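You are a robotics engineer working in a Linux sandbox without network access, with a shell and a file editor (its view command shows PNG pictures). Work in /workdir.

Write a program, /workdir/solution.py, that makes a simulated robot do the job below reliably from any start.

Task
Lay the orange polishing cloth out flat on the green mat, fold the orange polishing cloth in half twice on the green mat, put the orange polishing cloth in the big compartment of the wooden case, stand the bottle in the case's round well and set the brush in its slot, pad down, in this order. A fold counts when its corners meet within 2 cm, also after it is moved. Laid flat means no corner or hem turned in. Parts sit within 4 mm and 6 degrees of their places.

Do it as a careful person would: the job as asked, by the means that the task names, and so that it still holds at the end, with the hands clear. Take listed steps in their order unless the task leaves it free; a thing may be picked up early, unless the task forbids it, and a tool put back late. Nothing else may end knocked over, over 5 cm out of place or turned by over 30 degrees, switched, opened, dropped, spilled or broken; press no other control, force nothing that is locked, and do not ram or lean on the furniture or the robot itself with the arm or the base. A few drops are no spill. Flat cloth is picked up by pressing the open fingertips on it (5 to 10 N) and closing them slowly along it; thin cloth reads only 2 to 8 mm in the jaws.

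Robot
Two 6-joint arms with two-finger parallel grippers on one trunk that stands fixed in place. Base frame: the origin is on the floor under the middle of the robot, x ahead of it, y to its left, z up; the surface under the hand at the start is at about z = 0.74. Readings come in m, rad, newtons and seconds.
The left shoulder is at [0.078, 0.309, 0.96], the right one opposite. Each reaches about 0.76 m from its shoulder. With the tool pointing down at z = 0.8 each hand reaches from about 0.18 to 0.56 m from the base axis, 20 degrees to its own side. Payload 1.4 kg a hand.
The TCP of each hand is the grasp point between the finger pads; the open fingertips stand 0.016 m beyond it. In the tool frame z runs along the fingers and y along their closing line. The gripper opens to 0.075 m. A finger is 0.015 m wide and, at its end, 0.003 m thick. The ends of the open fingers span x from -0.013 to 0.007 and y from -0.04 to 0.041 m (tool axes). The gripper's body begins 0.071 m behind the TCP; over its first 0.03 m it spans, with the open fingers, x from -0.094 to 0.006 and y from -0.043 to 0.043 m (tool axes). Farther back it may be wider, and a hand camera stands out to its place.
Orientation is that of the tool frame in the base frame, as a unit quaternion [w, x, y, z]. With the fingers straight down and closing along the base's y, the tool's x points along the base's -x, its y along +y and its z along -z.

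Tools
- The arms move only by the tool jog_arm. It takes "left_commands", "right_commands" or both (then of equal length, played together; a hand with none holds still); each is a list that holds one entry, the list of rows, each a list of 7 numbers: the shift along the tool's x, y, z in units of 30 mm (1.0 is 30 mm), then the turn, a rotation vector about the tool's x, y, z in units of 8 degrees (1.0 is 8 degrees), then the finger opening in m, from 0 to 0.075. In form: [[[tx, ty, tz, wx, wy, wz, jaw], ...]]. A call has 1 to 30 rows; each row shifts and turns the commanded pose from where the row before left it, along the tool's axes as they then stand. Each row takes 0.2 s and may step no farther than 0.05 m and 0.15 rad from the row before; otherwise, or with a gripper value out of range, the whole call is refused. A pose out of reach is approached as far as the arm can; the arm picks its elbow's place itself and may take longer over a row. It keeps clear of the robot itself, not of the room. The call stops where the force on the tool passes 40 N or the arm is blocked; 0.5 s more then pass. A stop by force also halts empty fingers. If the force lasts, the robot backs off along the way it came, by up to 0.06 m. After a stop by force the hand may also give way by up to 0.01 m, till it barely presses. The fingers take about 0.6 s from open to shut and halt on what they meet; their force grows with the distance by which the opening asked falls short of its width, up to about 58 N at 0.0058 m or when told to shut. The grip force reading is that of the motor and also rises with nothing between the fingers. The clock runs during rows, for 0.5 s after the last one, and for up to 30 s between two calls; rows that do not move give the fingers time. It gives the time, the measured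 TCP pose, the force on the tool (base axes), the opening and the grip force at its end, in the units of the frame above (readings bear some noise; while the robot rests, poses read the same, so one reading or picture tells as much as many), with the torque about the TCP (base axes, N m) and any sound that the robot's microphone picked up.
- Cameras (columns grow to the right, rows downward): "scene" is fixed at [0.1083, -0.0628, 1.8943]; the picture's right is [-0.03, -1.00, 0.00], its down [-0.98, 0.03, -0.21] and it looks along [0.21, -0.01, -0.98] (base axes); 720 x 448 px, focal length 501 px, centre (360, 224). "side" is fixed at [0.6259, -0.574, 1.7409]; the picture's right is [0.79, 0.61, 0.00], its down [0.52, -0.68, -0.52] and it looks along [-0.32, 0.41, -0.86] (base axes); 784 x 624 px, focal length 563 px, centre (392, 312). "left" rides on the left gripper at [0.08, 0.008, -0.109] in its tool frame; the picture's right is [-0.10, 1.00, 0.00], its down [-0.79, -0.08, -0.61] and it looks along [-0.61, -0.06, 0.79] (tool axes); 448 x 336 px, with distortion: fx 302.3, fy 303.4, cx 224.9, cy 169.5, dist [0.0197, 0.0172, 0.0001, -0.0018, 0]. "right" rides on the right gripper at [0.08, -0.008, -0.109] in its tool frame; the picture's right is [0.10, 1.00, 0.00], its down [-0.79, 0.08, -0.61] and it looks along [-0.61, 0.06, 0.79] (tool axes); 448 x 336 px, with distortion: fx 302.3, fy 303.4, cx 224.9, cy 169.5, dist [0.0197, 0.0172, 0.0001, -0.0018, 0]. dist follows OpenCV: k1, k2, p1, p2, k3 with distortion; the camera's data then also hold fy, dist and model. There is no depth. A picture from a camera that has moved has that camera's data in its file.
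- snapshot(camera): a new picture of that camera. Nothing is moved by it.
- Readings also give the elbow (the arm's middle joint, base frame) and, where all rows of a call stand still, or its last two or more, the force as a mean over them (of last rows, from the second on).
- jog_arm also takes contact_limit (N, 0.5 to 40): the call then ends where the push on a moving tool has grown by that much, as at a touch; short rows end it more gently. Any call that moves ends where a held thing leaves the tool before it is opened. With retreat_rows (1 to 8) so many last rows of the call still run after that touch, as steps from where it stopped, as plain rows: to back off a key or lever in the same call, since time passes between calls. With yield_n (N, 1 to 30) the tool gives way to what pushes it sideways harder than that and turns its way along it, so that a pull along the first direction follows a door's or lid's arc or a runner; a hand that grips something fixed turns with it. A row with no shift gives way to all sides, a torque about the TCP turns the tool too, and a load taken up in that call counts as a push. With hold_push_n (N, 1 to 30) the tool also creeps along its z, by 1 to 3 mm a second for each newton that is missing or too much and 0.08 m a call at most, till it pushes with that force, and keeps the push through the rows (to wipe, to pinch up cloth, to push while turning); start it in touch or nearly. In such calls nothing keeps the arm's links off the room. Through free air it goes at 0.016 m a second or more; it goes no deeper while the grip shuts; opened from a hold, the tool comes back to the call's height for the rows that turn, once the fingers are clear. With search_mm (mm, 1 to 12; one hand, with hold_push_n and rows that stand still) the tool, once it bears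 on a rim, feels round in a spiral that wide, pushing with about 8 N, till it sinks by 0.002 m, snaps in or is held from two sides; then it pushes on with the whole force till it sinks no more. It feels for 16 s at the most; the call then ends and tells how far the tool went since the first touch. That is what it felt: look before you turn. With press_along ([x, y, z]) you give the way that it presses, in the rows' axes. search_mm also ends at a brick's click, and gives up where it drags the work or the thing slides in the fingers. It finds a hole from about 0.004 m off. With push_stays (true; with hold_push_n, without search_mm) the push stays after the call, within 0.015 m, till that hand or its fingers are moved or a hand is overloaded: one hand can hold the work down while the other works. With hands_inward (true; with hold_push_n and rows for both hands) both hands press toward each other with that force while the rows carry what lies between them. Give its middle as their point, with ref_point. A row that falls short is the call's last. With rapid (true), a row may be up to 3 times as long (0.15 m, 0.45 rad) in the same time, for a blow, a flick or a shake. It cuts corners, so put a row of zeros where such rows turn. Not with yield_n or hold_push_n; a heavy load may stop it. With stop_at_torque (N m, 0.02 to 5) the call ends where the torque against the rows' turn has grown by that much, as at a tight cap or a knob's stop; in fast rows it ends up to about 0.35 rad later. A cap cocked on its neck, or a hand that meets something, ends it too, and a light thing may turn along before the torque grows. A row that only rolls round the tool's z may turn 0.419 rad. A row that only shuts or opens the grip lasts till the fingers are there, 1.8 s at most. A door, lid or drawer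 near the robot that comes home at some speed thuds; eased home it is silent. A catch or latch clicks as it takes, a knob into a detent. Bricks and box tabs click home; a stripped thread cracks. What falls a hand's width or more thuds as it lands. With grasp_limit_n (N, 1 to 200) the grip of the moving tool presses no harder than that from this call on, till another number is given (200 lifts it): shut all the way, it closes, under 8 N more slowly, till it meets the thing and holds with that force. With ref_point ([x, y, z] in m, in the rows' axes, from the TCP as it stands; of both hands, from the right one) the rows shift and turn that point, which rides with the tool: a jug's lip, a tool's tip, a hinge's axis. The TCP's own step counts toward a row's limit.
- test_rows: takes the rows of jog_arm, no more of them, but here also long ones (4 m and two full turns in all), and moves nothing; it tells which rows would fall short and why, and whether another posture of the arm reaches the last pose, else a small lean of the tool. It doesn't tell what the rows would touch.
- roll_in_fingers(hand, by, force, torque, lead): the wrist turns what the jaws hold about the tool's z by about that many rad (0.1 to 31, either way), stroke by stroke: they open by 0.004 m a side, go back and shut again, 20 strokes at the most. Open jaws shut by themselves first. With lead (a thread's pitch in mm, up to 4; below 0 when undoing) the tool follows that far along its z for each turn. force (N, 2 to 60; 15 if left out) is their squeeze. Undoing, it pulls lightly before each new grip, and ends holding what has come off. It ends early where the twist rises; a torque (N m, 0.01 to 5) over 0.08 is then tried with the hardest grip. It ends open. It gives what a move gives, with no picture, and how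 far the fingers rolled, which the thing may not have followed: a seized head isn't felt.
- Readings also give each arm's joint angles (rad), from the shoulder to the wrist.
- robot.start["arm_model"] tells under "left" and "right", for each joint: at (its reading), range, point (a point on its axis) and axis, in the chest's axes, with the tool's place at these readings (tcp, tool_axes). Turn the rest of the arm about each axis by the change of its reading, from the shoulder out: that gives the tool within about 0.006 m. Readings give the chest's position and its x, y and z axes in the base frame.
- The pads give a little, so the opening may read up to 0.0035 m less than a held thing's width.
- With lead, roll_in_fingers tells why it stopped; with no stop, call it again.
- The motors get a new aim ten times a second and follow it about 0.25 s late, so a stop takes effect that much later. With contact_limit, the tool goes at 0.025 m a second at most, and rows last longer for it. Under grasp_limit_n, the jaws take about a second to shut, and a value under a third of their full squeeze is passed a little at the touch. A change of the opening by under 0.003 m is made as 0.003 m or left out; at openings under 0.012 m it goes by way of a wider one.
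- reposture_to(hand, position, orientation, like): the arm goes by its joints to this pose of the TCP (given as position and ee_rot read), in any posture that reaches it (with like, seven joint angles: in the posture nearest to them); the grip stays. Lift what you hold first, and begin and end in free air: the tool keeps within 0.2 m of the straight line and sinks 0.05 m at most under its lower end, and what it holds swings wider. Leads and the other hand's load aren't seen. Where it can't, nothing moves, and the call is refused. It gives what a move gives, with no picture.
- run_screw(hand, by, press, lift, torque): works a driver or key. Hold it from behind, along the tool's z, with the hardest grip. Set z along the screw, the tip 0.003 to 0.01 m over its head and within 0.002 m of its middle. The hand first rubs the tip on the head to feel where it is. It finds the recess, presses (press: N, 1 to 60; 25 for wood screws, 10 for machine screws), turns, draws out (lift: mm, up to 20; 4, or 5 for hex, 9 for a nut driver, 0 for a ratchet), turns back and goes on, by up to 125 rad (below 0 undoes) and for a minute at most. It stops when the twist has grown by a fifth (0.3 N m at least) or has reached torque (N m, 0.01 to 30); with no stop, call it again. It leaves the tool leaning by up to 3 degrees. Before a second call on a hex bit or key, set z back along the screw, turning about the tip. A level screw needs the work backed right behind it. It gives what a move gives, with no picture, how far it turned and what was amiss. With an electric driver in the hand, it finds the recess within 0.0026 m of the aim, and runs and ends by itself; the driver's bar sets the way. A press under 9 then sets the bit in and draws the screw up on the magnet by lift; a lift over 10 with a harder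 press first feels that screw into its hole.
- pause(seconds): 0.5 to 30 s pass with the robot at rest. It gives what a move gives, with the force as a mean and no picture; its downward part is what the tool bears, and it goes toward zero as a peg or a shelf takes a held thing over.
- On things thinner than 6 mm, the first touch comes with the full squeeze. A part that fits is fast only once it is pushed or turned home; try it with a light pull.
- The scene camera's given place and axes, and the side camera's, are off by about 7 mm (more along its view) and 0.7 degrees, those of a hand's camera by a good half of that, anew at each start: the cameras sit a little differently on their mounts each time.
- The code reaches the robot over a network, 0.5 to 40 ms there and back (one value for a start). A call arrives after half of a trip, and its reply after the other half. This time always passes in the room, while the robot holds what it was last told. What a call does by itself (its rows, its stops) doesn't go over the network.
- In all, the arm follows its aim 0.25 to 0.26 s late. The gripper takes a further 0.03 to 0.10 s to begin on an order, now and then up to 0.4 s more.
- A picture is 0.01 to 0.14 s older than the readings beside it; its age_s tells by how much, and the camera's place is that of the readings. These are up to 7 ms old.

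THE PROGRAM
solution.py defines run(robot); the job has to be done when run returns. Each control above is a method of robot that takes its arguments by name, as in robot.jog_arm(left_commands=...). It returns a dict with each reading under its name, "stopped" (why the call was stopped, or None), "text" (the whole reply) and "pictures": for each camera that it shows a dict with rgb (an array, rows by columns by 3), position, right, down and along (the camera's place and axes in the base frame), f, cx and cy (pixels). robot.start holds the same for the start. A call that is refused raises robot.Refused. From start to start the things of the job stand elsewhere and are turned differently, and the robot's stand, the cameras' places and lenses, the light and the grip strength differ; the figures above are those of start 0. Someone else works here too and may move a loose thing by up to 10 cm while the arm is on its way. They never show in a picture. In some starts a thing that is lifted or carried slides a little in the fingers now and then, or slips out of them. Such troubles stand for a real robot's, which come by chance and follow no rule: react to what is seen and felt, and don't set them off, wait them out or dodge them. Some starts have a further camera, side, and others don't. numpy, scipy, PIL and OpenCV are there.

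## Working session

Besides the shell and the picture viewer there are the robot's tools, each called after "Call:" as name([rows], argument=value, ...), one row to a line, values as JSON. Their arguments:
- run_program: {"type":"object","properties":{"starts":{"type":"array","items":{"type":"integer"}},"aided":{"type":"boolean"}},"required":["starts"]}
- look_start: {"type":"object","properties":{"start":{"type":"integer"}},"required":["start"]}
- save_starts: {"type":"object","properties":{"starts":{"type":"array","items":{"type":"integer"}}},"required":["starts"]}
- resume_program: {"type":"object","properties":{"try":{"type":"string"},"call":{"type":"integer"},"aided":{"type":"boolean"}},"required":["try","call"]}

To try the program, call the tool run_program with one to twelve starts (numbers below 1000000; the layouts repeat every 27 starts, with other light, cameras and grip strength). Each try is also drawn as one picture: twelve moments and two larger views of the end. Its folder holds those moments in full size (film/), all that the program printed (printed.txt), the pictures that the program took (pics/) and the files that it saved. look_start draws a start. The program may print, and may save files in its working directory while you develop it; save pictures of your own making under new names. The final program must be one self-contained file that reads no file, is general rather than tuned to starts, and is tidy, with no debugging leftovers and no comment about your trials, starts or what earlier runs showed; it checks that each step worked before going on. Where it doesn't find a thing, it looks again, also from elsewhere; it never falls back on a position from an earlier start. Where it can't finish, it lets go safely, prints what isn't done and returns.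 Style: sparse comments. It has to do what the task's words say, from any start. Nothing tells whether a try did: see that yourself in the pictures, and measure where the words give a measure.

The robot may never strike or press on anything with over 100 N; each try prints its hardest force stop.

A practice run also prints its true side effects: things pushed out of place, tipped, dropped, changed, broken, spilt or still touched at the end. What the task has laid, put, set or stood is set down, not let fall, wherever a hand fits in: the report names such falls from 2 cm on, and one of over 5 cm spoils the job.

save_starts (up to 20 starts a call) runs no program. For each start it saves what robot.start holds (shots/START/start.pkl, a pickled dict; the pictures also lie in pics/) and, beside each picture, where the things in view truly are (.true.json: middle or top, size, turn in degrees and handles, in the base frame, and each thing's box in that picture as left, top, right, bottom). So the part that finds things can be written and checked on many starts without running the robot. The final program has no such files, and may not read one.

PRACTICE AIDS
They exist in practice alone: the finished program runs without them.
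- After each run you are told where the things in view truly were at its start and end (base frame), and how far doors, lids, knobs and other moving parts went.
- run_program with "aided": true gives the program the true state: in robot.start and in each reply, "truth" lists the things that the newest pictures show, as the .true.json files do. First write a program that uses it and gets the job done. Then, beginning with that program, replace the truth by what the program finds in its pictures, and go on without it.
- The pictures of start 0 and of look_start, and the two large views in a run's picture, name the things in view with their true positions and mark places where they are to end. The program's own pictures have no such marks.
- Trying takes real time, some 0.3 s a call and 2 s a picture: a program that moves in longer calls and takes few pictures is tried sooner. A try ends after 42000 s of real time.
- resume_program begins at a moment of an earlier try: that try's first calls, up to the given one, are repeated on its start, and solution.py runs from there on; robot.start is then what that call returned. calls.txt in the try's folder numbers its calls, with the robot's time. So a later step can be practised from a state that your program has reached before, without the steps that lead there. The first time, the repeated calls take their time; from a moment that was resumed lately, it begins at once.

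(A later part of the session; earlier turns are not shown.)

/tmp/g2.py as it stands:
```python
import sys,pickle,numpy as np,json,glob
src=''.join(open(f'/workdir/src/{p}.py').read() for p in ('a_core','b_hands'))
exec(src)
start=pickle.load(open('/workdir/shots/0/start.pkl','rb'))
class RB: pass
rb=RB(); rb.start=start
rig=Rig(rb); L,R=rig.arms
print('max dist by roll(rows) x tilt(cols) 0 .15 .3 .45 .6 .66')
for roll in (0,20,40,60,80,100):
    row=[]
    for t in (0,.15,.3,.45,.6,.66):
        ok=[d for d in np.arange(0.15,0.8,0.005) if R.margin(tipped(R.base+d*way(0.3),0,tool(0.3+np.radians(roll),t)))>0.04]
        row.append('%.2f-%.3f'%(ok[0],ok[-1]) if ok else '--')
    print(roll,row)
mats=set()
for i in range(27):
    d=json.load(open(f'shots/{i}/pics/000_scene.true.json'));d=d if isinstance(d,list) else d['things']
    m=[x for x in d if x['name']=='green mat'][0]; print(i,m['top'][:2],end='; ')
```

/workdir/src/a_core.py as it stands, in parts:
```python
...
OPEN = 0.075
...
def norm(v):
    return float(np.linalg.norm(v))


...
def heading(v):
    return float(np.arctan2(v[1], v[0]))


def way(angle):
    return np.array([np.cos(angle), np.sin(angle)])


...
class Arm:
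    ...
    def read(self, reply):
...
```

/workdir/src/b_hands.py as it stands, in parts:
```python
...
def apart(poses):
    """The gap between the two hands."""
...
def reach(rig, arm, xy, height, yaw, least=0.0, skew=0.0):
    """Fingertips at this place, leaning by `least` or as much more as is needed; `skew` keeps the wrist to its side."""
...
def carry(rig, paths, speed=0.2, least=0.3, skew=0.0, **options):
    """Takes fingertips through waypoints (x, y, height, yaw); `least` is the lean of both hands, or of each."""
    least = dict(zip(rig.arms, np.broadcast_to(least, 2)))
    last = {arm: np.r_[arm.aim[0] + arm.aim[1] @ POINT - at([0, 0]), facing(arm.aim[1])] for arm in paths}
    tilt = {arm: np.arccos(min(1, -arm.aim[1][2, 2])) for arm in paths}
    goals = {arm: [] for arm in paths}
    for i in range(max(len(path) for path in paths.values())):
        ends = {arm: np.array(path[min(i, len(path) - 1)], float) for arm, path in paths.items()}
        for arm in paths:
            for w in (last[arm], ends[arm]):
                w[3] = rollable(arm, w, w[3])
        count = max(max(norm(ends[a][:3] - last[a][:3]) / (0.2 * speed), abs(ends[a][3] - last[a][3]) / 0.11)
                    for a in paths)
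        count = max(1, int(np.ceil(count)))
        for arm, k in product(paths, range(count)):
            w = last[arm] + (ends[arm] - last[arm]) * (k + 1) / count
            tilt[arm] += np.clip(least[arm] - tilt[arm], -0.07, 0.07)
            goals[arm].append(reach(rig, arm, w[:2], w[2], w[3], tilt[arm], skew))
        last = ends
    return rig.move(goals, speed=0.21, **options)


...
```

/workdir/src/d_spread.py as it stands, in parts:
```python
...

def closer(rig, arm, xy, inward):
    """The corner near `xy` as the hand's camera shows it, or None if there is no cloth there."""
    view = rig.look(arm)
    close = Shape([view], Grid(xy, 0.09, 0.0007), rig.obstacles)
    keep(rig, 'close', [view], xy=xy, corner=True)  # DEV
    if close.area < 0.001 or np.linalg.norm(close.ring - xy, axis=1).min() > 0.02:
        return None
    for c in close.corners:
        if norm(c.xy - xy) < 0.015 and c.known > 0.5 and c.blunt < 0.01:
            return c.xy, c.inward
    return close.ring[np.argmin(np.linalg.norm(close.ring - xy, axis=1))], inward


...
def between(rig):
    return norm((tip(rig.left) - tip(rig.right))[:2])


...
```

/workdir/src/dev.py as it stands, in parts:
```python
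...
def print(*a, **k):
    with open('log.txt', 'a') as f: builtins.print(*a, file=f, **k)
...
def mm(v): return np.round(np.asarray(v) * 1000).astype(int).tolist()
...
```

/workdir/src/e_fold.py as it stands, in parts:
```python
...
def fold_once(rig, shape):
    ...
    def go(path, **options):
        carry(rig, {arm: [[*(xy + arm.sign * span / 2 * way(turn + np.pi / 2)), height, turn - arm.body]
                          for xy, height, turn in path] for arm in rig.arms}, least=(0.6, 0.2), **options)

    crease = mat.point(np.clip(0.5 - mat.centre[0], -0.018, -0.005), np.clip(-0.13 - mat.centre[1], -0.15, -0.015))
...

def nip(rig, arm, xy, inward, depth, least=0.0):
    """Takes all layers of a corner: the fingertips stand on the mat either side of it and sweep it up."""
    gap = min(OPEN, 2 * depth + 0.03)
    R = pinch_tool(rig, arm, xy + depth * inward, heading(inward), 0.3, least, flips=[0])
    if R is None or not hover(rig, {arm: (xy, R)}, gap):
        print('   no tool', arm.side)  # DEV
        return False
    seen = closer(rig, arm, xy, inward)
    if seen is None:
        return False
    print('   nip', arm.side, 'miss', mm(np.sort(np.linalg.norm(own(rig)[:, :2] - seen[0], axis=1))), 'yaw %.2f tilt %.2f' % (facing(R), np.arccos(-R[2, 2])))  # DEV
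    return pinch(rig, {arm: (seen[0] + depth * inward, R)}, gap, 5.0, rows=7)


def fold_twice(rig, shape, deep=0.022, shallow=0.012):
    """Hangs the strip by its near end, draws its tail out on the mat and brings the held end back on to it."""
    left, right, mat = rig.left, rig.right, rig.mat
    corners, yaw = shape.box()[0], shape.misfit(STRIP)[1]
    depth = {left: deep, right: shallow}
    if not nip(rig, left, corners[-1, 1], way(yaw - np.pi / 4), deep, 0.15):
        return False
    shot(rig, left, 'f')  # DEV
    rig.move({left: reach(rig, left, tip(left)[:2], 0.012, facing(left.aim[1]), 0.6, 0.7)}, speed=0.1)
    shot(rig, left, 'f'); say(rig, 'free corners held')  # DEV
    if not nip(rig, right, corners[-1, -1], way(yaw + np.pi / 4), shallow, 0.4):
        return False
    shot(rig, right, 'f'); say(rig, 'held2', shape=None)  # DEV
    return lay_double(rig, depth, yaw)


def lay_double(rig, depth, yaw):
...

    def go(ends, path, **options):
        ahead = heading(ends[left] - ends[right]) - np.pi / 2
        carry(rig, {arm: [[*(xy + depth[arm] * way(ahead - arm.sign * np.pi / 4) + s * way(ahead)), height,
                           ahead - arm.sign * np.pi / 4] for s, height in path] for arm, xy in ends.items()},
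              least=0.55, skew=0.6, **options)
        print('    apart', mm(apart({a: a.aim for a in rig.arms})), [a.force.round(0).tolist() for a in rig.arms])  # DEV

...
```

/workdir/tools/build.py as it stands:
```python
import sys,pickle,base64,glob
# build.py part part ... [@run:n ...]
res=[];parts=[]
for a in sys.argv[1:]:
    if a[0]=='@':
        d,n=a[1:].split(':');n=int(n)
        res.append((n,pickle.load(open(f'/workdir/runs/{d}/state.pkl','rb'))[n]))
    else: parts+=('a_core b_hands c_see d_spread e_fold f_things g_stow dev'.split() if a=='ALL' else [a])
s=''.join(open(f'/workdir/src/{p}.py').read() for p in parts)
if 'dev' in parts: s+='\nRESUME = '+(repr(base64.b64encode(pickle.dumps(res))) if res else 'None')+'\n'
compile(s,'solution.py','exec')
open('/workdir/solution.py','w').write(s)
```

View /workdir/view/t.png

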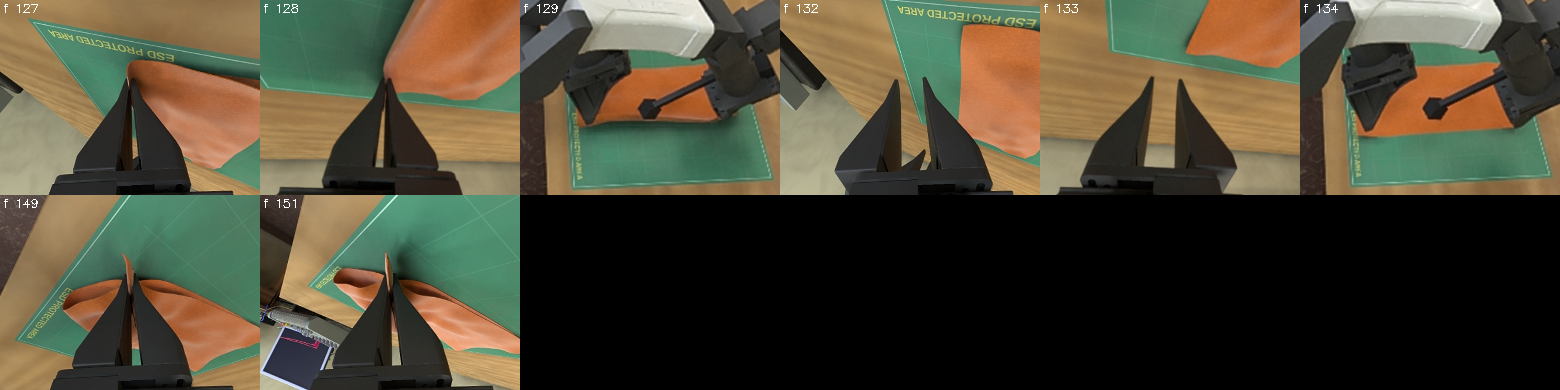

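```bash
cd /workdir; cat > /tmp/g4.py <<'E'
exec(open('/tmp/g2.py').read().split("print('max dist")[0])
for mx,my in ((0.525,-0.055),(0.425,-0.055),(0.575,-0.055),(0.525,-0.155)):
    rig.obstacles=[(np.array([mx-0.04,my+0.365]),np.array([0.0975,0.1675]),0.035)]
    print('mat',mx,my)
    cx=mx+np.clip(0.5-mx,-0.018,-0.005); cy=my+np.clip(-0.13-my,-0.15,-0.015)
    for turn in (70,90):
        row=[]
        t=np.radians(turn)
        for skew in (0,-0.5,-0.9):
            for s,h in ((0.18,0.135),(0.11,0.09),(0,0.008),(-0.04,0.01)):
                c=np.array([cx,cy])+s*way(t)
                P={a:reach(rig,a,c+a.sign*0.106*way(t+np.pi/2),h,t-np.pi/2+(0.15 if a is R else 0),0.6 if a is L else 0.2,skew if a is L else 0) for a in rig.arms}
                row.append('%3d t%.1f'%(1000*apart(P),np.arccos(-P[R][1][2,2])))
            row.append('|')
        print('  turn',turn,' '.join(row))
E
python3 /tmp/g4.py
```

```text
mat 0.525 -0.055
  turn 70  59 t0.9  56 t0.7  45 t0.4  44 t0.3 |  50 t0.9  43 t0.7  41 t0.4  43 t0.3 |  34 t0.9  24 t0.7  29 t0.4  34 t0.3 |
  turn 90  46 t0.8  42 t0.6  30 t0.4  27 t0.4 |  43 t0.8  42 t0.6  36 t0.4  35 t0.4 |  32 t0.8  24 t0.6  33 t0.4  38 t0.4 |
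mat 0.425 -0.055
  turn 70  58 t0.6  53 t0.4  50 t0.2  48 t0.2 |  43 t0.6  46 t0.4  52 t0.2  51 t0.2 |  23 t0.6  32 t0.4  46 t0.2  46 t0.2 |
  turn 90  48 t0.6  39 t0.4  35 t0.2  32 t0.2 |  48 t0.6  44 t0.4  46 t0.2  45 t0.2 |  39 t0.6  41 t0.4  48 t0.2  47 t0.2 |
mat 0.575 -0.055
  turn 70  68 t1.2  53 t0.9  46 t0.6  43 t0.5 |  52 t1.2  45 t0.9  38 t0.6  38 t0.5 |  16 t1.2  19 t0.9  23 t0.6  36 t0.5 |
  turn 90  49 t1.0  39 t0.8  32 t0.6  30 t0.6 |  33 t1.0  38 t0.8  30 t0.6  23 t0.6 |   8 t1.0  -1 t0.8  10 t0.6  20 t0.6 |
mat 0.525 -0.155
  turn 70  55 t0.8  53 t0.6  43 t0.4  43 t0.3 |  47 t0.8  41 t0.6  41 t0.4  44 t0.3 |  31 t0.8  25 t0.6  31 t0.4  50 t0.3 |
  turn 90  42 t0.8  39 t0.6  27 t0.4  24 t0.4 |  41 t0.8  41 t0.6  35 t0.4  33 t0.4 |  23 t0.8  21 t0.6  38 t0.4  46 t0.4 |
```

```bash
cd /workdir; python3 - <<'E'
p='src/b_hands.py'; s=open(p).read()
s=s.replace('''`least` is the lean of both hands, or of each."""
    least = dict(zip(rig.arms, np.broadcast_to(least, 2)))
''','''`least` and `skew` hold for both hands, or come in pairs."""
    least, skew = (dict(zip(rig.arms, np.broadcast_to(value, 2))) for value in (least, skew))
''').replace("w[3], tilt[arm], skew))","w[3], tilt[arm], skew[arm]))")
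open(p,'w').write(s)
p='src/d_spread.py'; s=open(p).read()
s=s.replace("def closer(rig, arm, xy, inward):","def closer(rig, arm, xy, inward, within=0.015):").replace("axis=1).min() > 0.02:","axis=1).min() > within + 0.005:").replace("if norm(c.xy - xy) < 0.015 and c.known > 0.5 and c.blunt","if norm(c.xy - xy) < within and c.known > 0.5 and c.blunt")
open(p,'w').write(s)
p='src/e_fold.py'; s=open(p).read()
s=s.replace("least=(0.6, 0.2), **options)","least=(0.6, 0.2),\n              skew=(-0.65, 0), **options)")
s=s.replace("def nip(rig, arm, xy, inward, depth, least=0.0):","def nip(rig, arm, xy, inward, depth, least=0.0, within=0.015):")
s=s.replace("gap = min(OPEN, 2 * depth + 0.03)","gap = min(OPEN, 2 * depth + (0.032 if least else 0.05))")
s=s.replace("seen = closer(rig, arm, xy, inward)","seen = closer(rig, arm, xy, inward, within)")
s=s.replace("deep=0.022, shallow=0.012","deep=0.01, shallow=0.013")
s=s.replace("way(yaw - np.pi / 4), deep, 0.15)","way(yaw - np.pi / 4), deep)")
s=s.replace("nip(rig, right, corners[-1, -1], way(yaw + np.pi / 4), shallow, 0.4)","nip(rig, right, corners[-1, -1] + 0.015 * way(yaw + np.pi / 2), way(yaw + np.pi / 4), shallow, 0.4, 0.03)")
s=s.replace('''    def go(ends, path, **options):
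        ahead = heading(ends[left] - ends[right]) - np.pi / 2
        carry(rig, {arm: [[*(xy + depth[arm] * way(ahead - arm.sign * np.pi / 4) + s * way(ahead)), height,
                           ahead - arm.sign * np.pi / 4] for s, height in path] for arm, xy in ends.items()},
              least=0.55, skew=0.6, **options)''','''    span = between(rig) + 0.004
    print('    span', mm(span))  # DEV

    def go(ends, path, **options):
        ahead, middle = heading(ends[left] - ends[right]) - np.pi / 2, (ends[left] + ends[right]) / 2
        carry(rig, {arm: [[*(middle + (s + 0.012) * way(ahead) + arm.sign * span / 2 * way(ahead + np.pi / 2)), height,
                           ahead - arm.sign * np.pi / 4] for s, height in path] for arm in rig.arms},
              least=0.62, skew=0.65, **options)''')
open(p,'w').write(s)
E
python3 tools/build.py ALL exp33 @036_start8:144 @038_start17:113 @038_start0:97 @038_start11:135 @038_start14:158
```

```text
(no output)
```

Call:
resume_program(try="038_start17", call=113, aided=true)

```text
start 17: the program ran to its end; ended at 293 s after 80 calls; force stops 1, the hardest at 60 N; side effects: none; picture: runs/054_start17/film.png
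truly, at the start (base frame, m): orange polishing cloth middle [0.537, -0.404, 0.756], its own corners [[0.508, -0.298, 0.741], [0.546, -0.376, 0.741], [0.597, -0.468, 0.741], [0.564, -0.379, 0.741]], 28% lying open; green mat top [0.525, -0.055, 0.74], turned -90.0 degrees; big compartment of the wooden case top [0.485, 0.298, 0.75], turned -90.0 degrees; cleaner bottle middle [0.471, 0.549, 0.789], turned 42.0 degrees; record brush middle [0.449, 0.432, 0.76], turned -81.0 degrees; cleaning job tray middle [0.485, 0.31, 0.747], turned -90.0 degrees; wooden case middle [0.485, 0.268, 0.758], turned -90.0 degrees
truly, at the end (base frame, m): orange polishing cloth middle [0.512, 0.009, 0.751], its own corners [[0.435, 0.034, 0.767], [0.441, 0.03, 0.741], [0.442, -0.009, 0.741], [0.479, 0.058, 0.741]], 26% lying open; green mat top [0.525, -0.055, 0.74], turned -90.0 degrees; big compartment of the wooden case top [0.485, 0.298, 0.75], turned -90.0 degrees; cleaner bottle middle [0.471, 0.549, 0.789], turned 42.0 degrees; record brush middle [0.449, 0.432, 0.76], turned -81.0 degrees; cleaning job tray middle [0.485, 0.31, 0.747], turned -90.0 degrees; wooden case middle [0.485, 0.268, 0.758], turned -90.0 degrees; channel one fader middle [0.484, -0.698, 0.789], slid to 0.0 (shut 0.0, open 0.07); channel two fader middle [0.481, -0.728, 0.789], slid to 0.008 (shut 0.0, open 0.07); channel three fader middle [0.466, -0.755, 0.789], slid to 0.004 (shut 0.0, open 0.07)
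truly, parts that move: channel one fader slides from 0 (shut) to 70 (open) mm: 0 at the start, 0 to 0 on the way, 0 at the end; channel two fader slides from 0 (shut) to 70 (open) mm: 8 at the start, 8 to 8 on the way, 8 at the end; channel three fader slides from 0 (shut) to 70 (open) mm: 4 at the start, 4 to 4 on the way, 4 at the end; channel four fader slides from 0 (shut) to 70 (open) mm: 0 at the start, 0 to 0 on the way, 0 at the end
```

```bash
cd /workdir; d=$(ls -d runs/* | tail -1); echo $d; cut -c1-200 $d/log.txt; CROP=0 python3 tools/raw.py $d f 6 260 6 30
```

```text
runs/054_start17
   tool left yaw -1.56 tilt 0.15
   tool right yaw -1.41 tilt 0.00
   unmoved left 0
   unmoved right 0
[123 205s] pinched1 open 0.84 top 28 [[100,164,7],[-112,161,9],[-108,-93,2],[103,-85,4]] w [18, 18]
[125 213s] hang1 open 0.13 top 161 [[-119,113,25],[-117,76,37],[120,100,44],[114,109,43]] w [18, 18]
[129 216s] down1 open 0.44 top 32 [[-135,37,6],[-129,28,1],[121,30,1],[117,33,4]] w [18, 18]
[140 232s] ONCE open 0.51 top 11 [[-131,36,11],[-129,29,1],[122,30,1],[119,27,6]] w [196, 200]
   strip misfit 4
   nip left miss [3, 6, 247, 250] yaw -0.80 tilt 0.00
[151 250s] free corners held open 0.44 top 50 [[-118,40,31],[-127,39,12],[111,33,1],[102,33,5]] w [25, 200]
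   nip right miss [88, 89, 235, 243] yaw 0.77 tilt 0.40
   ! stopped 156 stopped in row 5 (right hand): the force on the tool passed its limit at 60 N (the readings are from after the stop) (hand on the other arm); the commanded pose is now the measured on
[158 258s] held2 open 0.41 top 42 [[-110,57,25],[-120,56,5],[113,11,1],[104,12,5]] w [25, 16]
    span 92
    apart 53 [[-2.0, 0.0, -1.0], [4.0, 2.0, -0.0]]
    apart 58 [[1.0, -1.0, 0.0], [0.0, 0.0, -0.0]]
[160 263s] hang2 open 0.11 top 276 [[-158,86,262],[-167,85,242],[-145,93,34],[-108,120,85]] w [25, 16]
    apart 49 [[-5.0, -0.0, -0.0], [-4.0, -1.0, 0.0]]
[165 266s] far [[-91, 67], [-67, 11]] open 0.26 top 120 [[17,97,103],[11,96,82],[-94,67,1],[-29,111,1]] w [25, 16]
    apart 49 [[1.0, -1.0, -0.0], [1.0, 2.0, -0.0]]
[169 269s] near open 0.25 top 67 [[-56,120,55],[-65,112,34],[-82,45,1],[-47,113,1]] w [25, 16]
    apart 51 [[-0.0, -1.0, 0.0], [-0.0, 1.0, -0.0]]
[173 270s] down open 0.24 top 48 [[-80,107,36],[-90,99,15],[-84,46,1],[-47,113,1]] w [25, 16]
[180 278s] down L open 0.24 top 52 [[-84,84,32],[-85,85,7],[-83,45,3],[-47,113,1]] w [25, 301]
[185 282s] free open 0.26 top 48 [[-91,88,27],[-85,84,1],[-83,45,1],[-47,113,1]] w [451, 301]
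[191 292s] TWICE open 0.26 top 48 [[-91,88,27],[-85,84,1],[-83,45,1],[-47,113,1]] w [451, 301]
   square misfit 20
```

View /workdir/view/t.png

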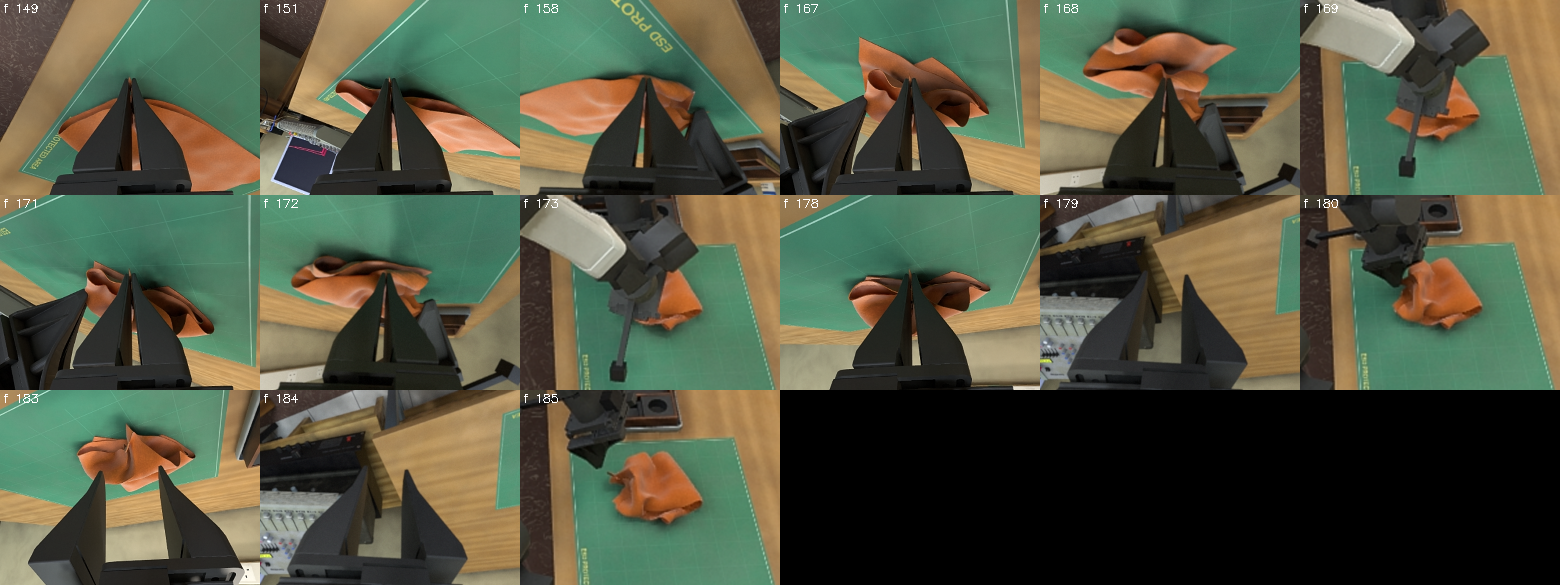

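```bash
cd /workdir; cat src/exp31.py | head -60; for d in runs/039* runs/04[0-9]*; do echo "== $d"; sed -n '/RESUME = /!p' $d/solution.py | awk '/^def main/{f=1} f' | head -0; grep -v -E "^\[.*(cal|trail|hang|free area|stretch|relay|folded)|corners|take |clean|unmoved|tool |convey" $d/log.txt | tail -14 | cut -c1-150; done
```

```text
def shot(rig, arm, label): keep(rig, label, [rig.look(arm)])
def all3(rig, label):
    for cam in (rig.left, rig.right, 'side' if 'side' in rig.fixed else 'scene'): shot(rig, cam, label)
def nip(rig, arm, xy, inward, depth, least, push=5):
    gap = min(OPEN, 2 * depth + 0.03)
    R = pinch_tool(rig, arm, xy + depth * inward, heading(inward), 0.2, least)
    if R is None: raise Failed('no tool')
    hover(rig, {arm: (xy, R)}, gap)
    xy = closer(rig, arm, xy, inward)[0]
    spot = xy + depth * inward
    print('  nip', arm.side, 'miss', mm(np.sort(np.linalg.norm(own(rig)[:, :2] - xy, axis=1))[:2]), 'yaw %.2f tilt %.2f' % (facing(R), np.arccos(-R[2, 2])))
    ok = pinch(rig, {arm: (spot, R)}, gap, push, 0, 7)
    print('    w', mm(arm.width * 10), 'apart', mm(apart({a: a.aim for a in rig.arms})))
    return xy, spot, facing(R), np.arccos(-R[2, 2])
def flip(rig, holds, ahead, tail, hook, low):
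    # holds: arm -> (corner, spot, yaw, tilt); tail(): arm -> goal corner
    d = way(ahead)
    goals = tail()
    def go(path, **k):
        side = {arm: (h[1] - h[0]) - ((h[1] - h[0]) @ d) * d for arm, h in holds.items()}
        carry(rig, {arm: [[*(goals[arm] + side[arm] + s * d), h, holds[arm][2]] for s, h in path] for arm in holds}, least=0.35, **k)
        print('    apart', mm(apart({a: a.aim for a in rig.arms})), [a.force.round(0).tolist() for a in rig.arms])
    go([(-0.205, 0.06), (-0.15, 0.095)], speed=0.12); all3(rig, 'f'); say(rig, 'up')
    goals = tail()
    go([(-0.10, 0.09), (-0.055, 0.055), (-hook - 0.005, 0.03), (-hook, low)], speed=0.1, rest=1); all3(rig, 'f'); say(rig, 'down')
    rig.grip(rig.arms, 0.035, 3)
    for a in rig.arms: a.holding = 0
    say(rig, 'open')
    go([(-hook - 0.005, 0.07)], speed=0.1); all3(rig, 'f'); say(rig, 'free')
    rig.park()
def nearest(rig, xy):
    P = own(rig); P = P[P[:, 2] < TABLE + 0.012][:, :2]; dist = np.linalg.norm(P - xy, axis=1)
    return P[dist < dist.min() + 0.03].mean(0)
def drag(rig, holds, shift):
    carry(rig, {arm: [[*h[1], 0.04, h[2]], [*(h[1] + shift), 0.08, h[2]]] for arm, h in holds.items()}, speed=0.12, least=0.35)
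def main(robot):
    rig = begin(robot)
    global LIMIT
    LIMIT = 3000
    L, R = rig.arms
    rig.park(); shape = survey(rig); c, _ = shape.box(); centre, yaw, _ = shape.misfit((SIDE, SIDE))
    holds = {a: nip(rig, a, c[-1, a.sign], way(yaw - a.sign * np.pi / 4), 0.016, 0.2) for a in rig.arms}
    x0 = np.clip(0.47, rig.mat.centre[0] - 0.01, rig.mat.centre[0] + 0.1)
    shift = np.array([x0 - c[1, 1][0], 0])
    drag(rig, holds, shift + [0.025, 0])
    flip(rig, holds, yaw, lambda: {a: nearest(rig, c[1, a.sign] + shift) for a in rig.arms}, 0.028, 0.014)
    shape = survey(rig); say(rig, 'ONCE'); c, _ = shape.box(); centre, yaw, _ = shape.misfit(STRIP)
    holds = {R: nip(rig, R, c[1, 1], way(yaw - 3 * np.pi / 4), 0.022, 0.1), L: nip(rig, L, c[-1, 1], way(yaw - np.pi / 4), 0.010, 0.45)}
    all3(rig, 'f'); say(rig, 'held2')
    shift = np.array([0, max(0.025, rig.mat.centre[1] + 0.03 - c[1, -1][1])])
    drag(rig, holds, shift - [0, 0.025])
    def tail():
        g = nearest(rig, c[1, -1] + shift)
        return {R: g, L: g + c[-1, -1] - c[1, -1]}
    flip(rig, holds, yaw - np.pi / 2, tail, 0.03, 0.02)
    say(rig, 'TWICE')
    keep(rig, 'f', [inspect(rig, L, at(rig.robot.truth['orange polishing cloth']['centre']), 0.16)]); rig.park(); say(rig, 'TWICE')
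== runs/039_start8
10 0.07
   ask 16.0 w 16.1 grip 0.8 Fz 10.3 [15, 17, 6, 7]
   ask 11.0 w 10.9 grip 1.0 Fz 10.7 [14, 18, 6, 7]
   ask 7.0 w 7.1 grip 0.1 Fz 10.5 [11, 18, 7, 9]
   ask 3.5 w 3.7 grip 0.6 Fz 11.0 [15, 18, 7, 9]
   ask 0.0 w 0.0 grip 45.4 Fz 12.4 [17, 20, 7, 9]
[234 368s] after open 0.49 top 22 [[18,86,1],[21,58,3],[55,-127,1],[35,-162,2]] w [744, 304]
10 0.03
   ask 16.0 w 14.9 grip 0.0 Fz 20.6 [-71, -82, -30, -33]
   ask 11.0 w 10.5 grip 0.0 Fz 19.8 [-71, -82, -30, -33]
   ask 7.0 w 7.1 grip 0.0 Fz 20.3 [-72, -81, -30, -33]
   ask 3.5 w 3.7 grip 0.0 Fz 19.9 [-75, -83, -30, -33]
   ask 0.0 w 1.5 grip 58.8 Fz 19.7 [-75, -83, -30, -33]
[247 389s] after open 0.43 top 29 [[11,3,16],[17,-23,3],[62,-160,1],[46,-198,3]] w [344, 304]
== runs/040_start8
   w 37
[192 316s] after open 0.48 top 16 [[37,161,1],[37,157,3],[14,-89,2],[9,-88,1]] w [0, 298]
  margin 0.4365548368476545 0.44330883524374254 True
   s 5 toe -19 -3 F [ -1.7 -12.5  13.4] [[0, 0], [0, 0], [0, 0], [0, 0]]
   s 18 toe -13 -3 F [ -2.1 -14.9  14.8] [[0, 0], [0, 0], [0, 0], [0, 0]]
   s 30 toe -3 -3 F [ -0.7 -14.5  15.1] [[0, 0], [0, 0], [0, 0], [0, 0]]
   w 0
[205 327s] after open 0.49 top 17 [[37,161,1],[37,157,3],[17,-92,11],[12,-88,1]] w [0, 298]
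  margin 0.5358181288720041 0.5500289061859029 True
   s 5 toe -13 -1 F [ -1.1 -11.6  11.3] [[0, 0], [0, 0], [0, 0], [0, 0]]
   s 18 toe -1 -2 F [ -2.2 -13.6  14.4] [[0, 0], [0, 0], [0, 0], [0, 0]]
   s 30 toe 11 -1 F [ -0.3 -10.2  11.1] [[0, 0], [0, 0], [0, 0], [0, 0]]
   w 25
[218 348s] after open 0.49 top 17 [[38,161,1],[38,156,3],[11,-92,9],[7,-89,1]] w [0, 301]
== runs/041_start8
[165 271s] START open 0.51 top 12 [[37,162,1],[38,157,3],[31,-96,1],[35,-94,1]] w [295, 304]
  margin 0.55 True
   toe 19 0 F [-0.1  0.2  1.3]
   w 22 tip [-8, 31, 10]
[173 279s] gripped open 0.47 top 19 [[37,162,1],[37,158,3],[19,-87,1],[17,-85,1]] w [295, 22]
[176 282s] mid open 0.29 top 103 [[36,164,1],[36,160,3],[23,5,94],[21,5,80]] w [295, 22]
[179 283s] down open 0.25 top 35 [[36,166,1],[33,166,3],[34,114,34],[35,110,19]] w [295, 22]
   tip [-22, 139, 18]
[180 285s] open open 0.25 top 28 [[36,166,1],[33,165,2],[44,130,27],[42,120,28]] w [295, 245]
[187 298s] TWICE open 0.29 top 20 [[36,166,1],[33,165,1],[48,181,6],[51,172,11]] w [295, 245]
== runs/042_start17
[134 230s] START open 0.52 top 13 [[45,158,13],[41,161,1],[41,-94,1],[40,-91,5]] w [297, 297]
  margin 0.27 True
   toe 8 -1 F [ 1.9 -3.5  2. ]
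   w 0 tip [-9, 30, 8]
[142 238s] gripped open 0.50 top 16 [[45,158,13],[41,161,1],[40,-91,1],[35,-85,2]] w [297, 0]
[145 240s] mid open 0.50 top 13 [[45,158,13],[41,161,1],[40,-91,1],[38,-88,4]] w [297, 0]
[148 242s] down open 0.50 top 13 [[45,158,13],[41,161,1],[40,-91,1],[38,-88,4]] w [297, 0]
   tip [-19, 140, 16]
[149 244s] open open 0.50 top 13 [[45,158,13],[41,161,1],[40,-91,1],[38,-88,4]] w [297, 251]
   ! 150 right hand out of reach, approached as far as the arm can: row 3 (row 3: the arm is stretched; short by 0.005 m and 0.0 rad)
[156 257s] TWICE open 0.50 top 13 [[45,158,13],[41,161,1],[40,-91,1],[38,-88,4]] w [297, 251]
== runs/043_start14
[179 281s] START open 0.49 top 13 [[38,160,13],[40,-88,1],[39,-93,1],[40,163,1]] w [296, 296]
  margin 0.26 True
   toe 13 0 F [ 4.6 -3.3  1.7]
   w 19 tip [-8, 30, 9]
[187 294s] gripped open 0.48 top 15 [[39,171,13],[33,-72,2],[33,-78,1],[41,173,1]] w [296, 19]
[190 296s] mid open 0.42 top 88 [[39,171,13],[33,54,81],[38,-80,1],[41,173,1]] w [296, 19]
[193 297s] down open 0.35 top 32 [[38,173,12],[33,152,7],[78,23,1],[41,175,1]] w [296, 19]
   tip [-21, 139, 17]
[194 299s] open open 0.36 top 29 [[38,173,12],[38,149,7],[80,22,1],[41,175,1]] w [296, 244]
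   ! 195 right hand out of reach, approached as far as the arm can: row 5 (row 5: the arm is stretched; short by 0.009 m and 0.0 rad)
[201 311s] TWICE open 0.36 top 30 [[38,173,12],[39,149,7],[80,22,1],[41,175,1]] w [296, 244]
== runs/044_start8
   toe [2, 11, 3] [ 0.1 -0.3 -0.1]
   toe [0, -17, 2] [-2.1  0.8  2.1]
[188 306s] gripped open 0.51 top 26 [[7,125,1],[-4,103,4],[9,-134,1],[24,-125,4]] w [19, 304]
   bite [29, -5]
[193 308s] dragged open 0.52 top 71 [[67,167,1],[-9,200,41],[3,-40,2],[-7,-73,2]] w [19, 304]
   goal [-64, -49] -0.35336792635510206
[196 311s] down2 open 0.36 top 29 [[82,86,1],[-20,-8,26],[3,-40,2],[-8,-73,2]] w [19, 304]
[197 313s] open2 open 0.37 top 29 [[82,86,1],[-15,1,21],[3,-40,2],[-8,-73,2]] w [198, 304]
[204 325s] TWICE open 0.34 top 28 [[77,23,3],[-27,-61,22],[1,-44,2],[-8,-74,3]] w [198, 304]
   square misfit 39
   toe [4, 9, 3] [-0.1 -0.6  0.2]
   toe [-5, -19, 1] [-2.7  1.1  0.8]
   apart 71
EXC <run_path>.Failed: pack []
== runs/045_start8
[185 292s] back open 0.48 top 18 [[36,154,1],[38,147,3],[30,-88,1],[38,-69,1]] w [295, 251]
   F [ 0.2 -3.9  3.3] apart 48
   w 15 tip 44 6
[205 315s] LIFT h1 open 0.44 top 71 [[36,154,1],[38,147,3],[18,-51,53],[30,-61,1]] w [0, 15]
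[209 322s] back open 0.47 top 18 [[36,154,1],[38,147,3],[21,-73,1],[34,-62,1]] w [0, 248]
   g 40 F [-1.8 -3.2 10.3]
   g 13 F [ 0.2 -3.3 10.6]
   w 34 tip 42 0
[225 334s] LIFT e2 open 0.34 top 81 [[27,132,1],[33,113,2],[20,-42,57],[31,-37,47]] w [0, 34]
[229 341s] back open 0.43 top 25 [[23,129,1],[30,111,2],[29,-98,1],[39,-86,1]] w [0, 254]
   F [-0.1 -3.   3.4] apart 42
   w 31 tip 49 7
[249 365s] LIFT h2 open 0.36 top 77 [[22,129,1],[28,111,2],[28,-44,50],[35,-44,47]] w [0, 31]
[253 376s] back open 0.43 top 26 [[21,131,1],[28,114,2],[36,-57,1],[50,-63,0]] w [0, 251]
== runs/046_start8
lifter -1.5855170096925797 0.55
True
apart 0 [ -0.1 -10.3   2.6]
[182 288s] under open 0.45 top 47 [[29,146,1],[31,128,2],[-31,-97,2],[-1,-95,3]] w [19, 542]
[193 299s] gripped open 0.45 top 26 [[29,144,1],[30,126,2],[-11,-55,2],[10,-60,15]] w [298, 19]
[197 301s] mid open 0.33 top 105 [[29,144,1],[30,126,2],[-9,33,80],[10,42,93]] w [298, 19]
[201 303s] down open 0.25 top 58 [[29,144,1],[31,126,3],[-5,127,12],[15,136,25]] w [298, 19]
[202 305s] open open 0.28 top 35 [[30,144,1],[31,126,3],[-14,174,12],[12,143,2]] w [298, 248]
[209 317s] TWICE open 0.29 top 26 [[30,144,1],[31,126,2],[-14,176,11],[11,146,2]] w [298, 248]
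== runs/047_start8
[178 287s] LIFT a open 0.46 top 59 [[39,153,1],[39,148,3],[24,-88,48],[23,-87,43]] w [295, 19]
[181 290s] back open 0.48 top 9 [[39,153,1],[39,148,4],[35,-104,7],[40,-100,1]] w [295, 698]
b miss [[1, -1], [1, -6], [-3, -258], [2, -254]] tilt 0.00
[196 304s] LIFT b open 0.48 top 58 [[30,145,45],[27,142,50],[41,-92,7],[46,-90,1]] w [15, 698]
[199 307s] back open 0.51 top 14 [[38,157,1],[36,155,7],[41,-93,7],[45,-90,1]] w [698, 698]
c miss [[119, 256], [117, 254], [122, 6], [126, 9]] tilt 0.00
[214 326s] LIFT c open 0.41 top 73 [[17,147,1],[17,142,4],[1,-83,4],[-4,-83,1]] w [698, 31]
[217 329s] back open 0.46 top 34 [[17,147,1],[17,142,4],[24,-105,4],[9,-99,1]] w [698, 701]
d miss [[-7, 251], [-7, 246], [0, -1], [-15, 5]] tilt 0.00
[232 342s] LIFT d open 0.45 top 59 [[19,146,1],[20,139,4],[19,-100,50],[4,-97,6]] w [698, 15]
[235 346s] back open 0.47 top 26 [[19,146,1],[20,139,5],[36,-101,3],[5,-99,1]] w [698, 595]
e miss [[-3, 3], [-2, -4], [14, -244], [-17, -242]] tilt 0.25
[250 360s] LIFT e open 0.42 top 57 [[17,138,43],[11,130,46],[38,-95,5],[14,-90,1]] w [698, 19]
[253 364s] back open 0.45 top 22 [[32,145,8],[19,145,6],[38,-94,6],[14,-89,1]] w [698, 598]
== runs/048_start8
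(-1, -1) miss [[124, 116], [121, 115], [136, 131], [139, 122]] tilt 0.00
[203 318s] half open 0.15 top 146 [[44,87,9],[47,108,16],[80,139,30],[93,126,48]] w [34, 245]
[206 320s] down open 0.21 top 40 [[33,87,1],[12,92,1],[38,126,1],[48,102,1]] w [34, 245]
[210 322s] free open 0.25 top 32 [[33,89,1],[12,92,1],[40,127,2],[48,106,1]] w [499, 245]
(1, 1) miss [[-2, -39], [-23, -36], [5, -1], [13, -22]] tilt 0.00
[226 351s] half open 0.18 top 146 [[-21,-5,1],[-34,0,2],[-25,45,137],[-30,40,137]] w [28, 245]
[229 353s] down open 0.29 top 47 [[-12,1,1],[-26,6,2],[42,107,26],[37,101,26]] w [28, 245]
[233 355s] free open 0.31 top 45 [[-12,1,1],[-26,6,2],[43,112,14],[50,102,12]] w [502, 245]
== runs/049_start8
  nip left miss [3, 252] yaw -0.79 tilt 0.20
    w 15 apart 392
  nip right miss [6, 236] yaw 0.78 tilt 0.20
    w 19 apart 74
    apart 98 [[-1.0, 0.0, -1.0], [-1.0, 0.0, -1.0]]
[164 256s] up open 0.58 top 109 [[-121,141,110],[25,158,1],[29,-92,1],[-137,-81,95]] w [15, 19]
    apart 82 [[-1.0, 1.0, 1.0], [-0.0, -0.0, 0.0]]
[168 258s] down open 0.39 top 32 [[0,140,32],[26,159,1],[30,-93,1],[-17,-79,17]] w [15, 19]
[169 260s] open open 0.38 top 28 [[-12,139,18],[26,159,1],[30,-93,1],[-20,-75,14]] w [347, 347]
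    apart 82 [[-3.0, 2.0, -1.0], [-1.0, -0.0, 0.0]]
[173 262s] free open 0.38 top 26 [[-12,139,18],[26,159,1],[30,-93,1],[-15,-86,5]] w [347, 347]
[176 265s] ONCE open 0.38 top 26 [[-12,139,18],[26,159,1],[30,-93,1],[-15,-86,5]] w [347, 347]
  nip right miss [3, 40] yaw 0.80 tilt 0.30
    w 22 apart 268
```

```bash
cd /workdir; grep -n "LIFT\|^   w \|^   g \|F \[" runs/045_start8/log.txt | cut -c1-140; awk '/^def tell/{f=1} f' runs/045_start8/solution.py | sed -n '11,70p' | grep -v "^RESUME" | cut -c1-220; echo ======; awk '/^def tell/{f=1} f' runs/041_start8/solution.py | sed -n '11,45p' | grep -v "^RESUME" | cut -c1-220
```

```text
1:   g 37 F [-0.9 -1.8  6.1]
3:   g 10 F [ 0.1 -6.   9.2]
4:   w 22 tip 38 0
5:[181 286s] LIFT e1 open 0.46 top 70 [[36,154,1],[38,147,3],[11,-76,53],[34,-69,1]] w [295, 22]
7:   F [ 0.2 -3.9  3.3] apart 48
8:   w 15 tip 44 6
9:[205 315s] LIFT h1 open 0.44 top 71 [[36,154,1],[38,147,3],[18,-51,53],[30,-61,1]] w [0, 15]
11:   g 40 F [-1.8 -3.2 10.3]
12:   g 13 F [ 0.2 -3.3 10.6]
13:   w 34 tip 42 0
14:[225 334s] LIFT e2 open 0.34 top 81 [[27,132,1],[33,113,2],[20,-42,57],[31,-37,47]] w [0, 34]
16:   F [-0.1 -3.   3.4] apart 42
17:   w 31 tip 49 7
18:[249 365s] LIFT h2 open 0.36 top 77 [[22,129,1],[28,111,2],[28,-44,50],[35,-44,47]] w [0, 31]
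def blade(xy, height, ahead, lean, gap, side, tilt=0.0):
    R = tool(ahead - side * np.pi / 2, tilt, side * lean)
    toe = np.array([0.003, -side * (gap / 2 + 0.003), TIP])
    return (at(xy, height) - R @ toe, R), toe
def press_row(arm, xy, ahead, lean, gap, side, push):
    pose, toe = blade(xy, 0, ahead, lean, gap, side)
    return arm.pressing(pose, push, toe), gap
def shot(rig, arm, label): keep(rig, label, [rig.look(arm)])
def edge_pinch(rig, arm, xy, ahead, side, g0=0.06, push=6, stack=0.004, label='e'):
    d = way(ahead)
    lean = lambda g: np.arcsin(min(stack / (g + 0.003), 0.4))
    A = lambda g: xy + (g0 - 0.012 - g) * d
    rig.swing({arm: blade(A(g0), 0.05, ahead, lean(g0), g0, side)[0]}, jaw=g0)
    rig.move({arm: blade(A(g0), 0.006, ahead, lean(g0), g0, side)[0]}, speed=0.1)
    rig.send({arm: [press_row(arm, A(g0), ahead, lean(g0), g0, side, f) for f in (0, push / 2, push, push)]})
    for gs in np.array_split(np.arange(g0 - 0.004, 0.011, -0.004), 2):
        rig.send({arm: [press_row(arm, A(g), ahead, lean(g), g, side, push) for g in gs]})
        print('   g', mm(arm.width), 'F', arm.force); shot(rig, arm, label)
    rig.send({arm: [(press_row(arm, A(0.006), ahead, 0.4, 0.003, side, push)[0], 0)] * 2})
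    shot(rig, arm, label)
def pin(rig, arm, xy, push=4):
    R = reach(rig, arm, xy, 0.01, arm.bearing(xy), 0.6)[1]
    rig.swing({arm: tipped(xy, 0.06, R)}, jaw=0)
    rig.move({arm: tipped(xy, 0.009, R)}, speed=0.1)
    rig.send({arm: [(arm.pressing(tipped(xy, 0.003, R), push), 0)] * 2})
def unpin(rig, arm):
    rig.move({arm: raised(arm.pose, 0.05)}, speed=0.1); rig.park(arm)
def hook(rig, arm, xy, ahead, side, depth, lean, gap, pinat, push=2.0, label='h'):
    d = way(ahead); other = rig.other(arm)
    pin(rig, other, xy + pinat * d)
    rig.swing({arm: blade(xy - 0.015 * d, 0.05, ahead, lean, gap, side)[0]}, jaw=gap)
    rig.move({arm: blade(xy - 0.012 * d, 0.005, ahead, lean, gap, side)[0]}, speed=0.1)
    rig.send({arm: [press_row(arm, xy + s * d, ahead, lean, gap, side, push) for s in np.r_[-0.012, np.arange(-0.012, depth, 0.005), depth]]})
    print('   F', arm.force, 'apart', mm(apart({a: a.aim for a in rig.arms}))); shot(rig, arm, label)
    rig.send({arm: [press_row(arm, xy + depth * d, ahead, lean, g, side, push) for g in np.arange(gap - 0.005, 0.013, -0.005)]})
    shot(rig, arm, label)
    rig.send({arm: [(press_row(arm, xy + depth * d, ahead, lean, 0.008, side, push)[0], 0)] * 2})
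    shot(rig, arm, label)
    unpin(rig, other)
def test(rig, arm, xy, d, label):
    p, R = arm.pose; t = tip(arm)
    print('   w', mm(arm.width * 10), 'tip', mm((t[:2] - xy) @ d), mm(t[2]))
    rig.move({arm: tipped(t[:2] + 0.01 * d, 0.06, R)}, speed=0.1, rest=1)
    shot(rig, arm, label); keep(rig, label, [rig.look('side')]); say(rig, 'LIFT ' + label)
    rig.move({arm: [tipped(t[:2] - 0.005 * d, 0.03, R), tipped(t[:2] - 0.01 * d, 0.012, R)]}, speed=0.1)
    rig.grip([arm], 0.025, 2)
    rig.move({arm: [tipped(xy - 0.03 * d, 0.014, R), tipped(xy - 0.035 * d, 0.07, R)]}, speed=0.1)
    rig.park(); say(rig, 'back')
def end_of(rig, arm):
    centre, yaw, m = survey(rig).misfit(STRIP)
    d = -arm.sign * way(yaw + np.pi / 2)
    c, _ = survey(rig).box()
    return (c[1, arm.sign] + c[-1, arm.sign]) / 2, d
def main(robot):
    rig = begin(robot)
    global LIMIT
    LIMIT = 3000
    arm = rig.right; side = -arm.sign
    rig.park()
    for name, f in (('e1', lambda xy, a: edge_pinch(rig, arm, xy, a, side, 0.06, 6, 0.0045, 'e1')),
======
def closeups(rig, what):
    rig.park(); views = rig.overview()[::-1]
    c = at(rig.robot.truth['orange polishing cloth']['centre'])
    arm = rig.left if c[1] > -0.04 else rig.right
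    keep(rig, what, views + [inspect(rig, arm, c, 0.16)])
    rig.park(); say(rig, what)
def blade(xy, height, ahead, lean, gap, side):
    R = tool(ahead - side * np.pi / 2, 0, side * lean)
    toe = np.array([-0.003, -side * (gap / 2 + 0.003), TIP])
    return (at(xy, height) - R @ toe, R), toe
def scoop(rig, arm, xy, ahead, side, depth, lean=0.9, gap=0.03, push=1.5):
    d = way(ahead)
    pose = lambda s, h: blade(xy + s * d, h, ahead, lean, gap, side)[0]
    toe = blade(xy, 0, ahead, lean, gap, side)[1]
    print('  margin %.2f' % min(arm.margin(pose(-0.015, 0)), arm.margin(pose(depth, 0))), clear(rig, pose(0, 0)))
    rig.swing({arm: pose(-0.015, 0.05)}, jaw=gap)
    rig.move({arm: pose(-0.012, 0.005)}, speed=0.1)
    rig.send({arm: [(arm.pressing(pose(s, 0), push, toe), gap) for s in np.r_[-0.012, np.arange(-0.012, depth, 0.005), depth]]})
    p, R = arm.pose
    print('   toe', mm((p + R @ toe - at(xy)) @ np.r_[d, 0]), mm((p + R @ toe)[2] - TABLE), 'F', arm.force)
    keep(rig, 'scoop', [rig.look(arm)])
    rig.grip([arm], 0, 3)
    print('   w', mm(arm.width * 10), 'tip', mm(tip(arm) - [*xy, 0]))
    keep(rig, 'scoop', [rig.look(arm)])
def main(robot):
    rig = begin(robot)
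    global LIMIT
    LIMIT = 3000
    arm = rig.right
    shape = survey(rig)
    centre, yaw, _ = shape.misfit(STRIP)
    d = way(yaw + np.pi / 2)
    say(rig, 'START')
    scoop(rig, arm, centre - 0.125 * d, heading(d), 1, 0.022)
    say(rig, 'gripped', True)
```

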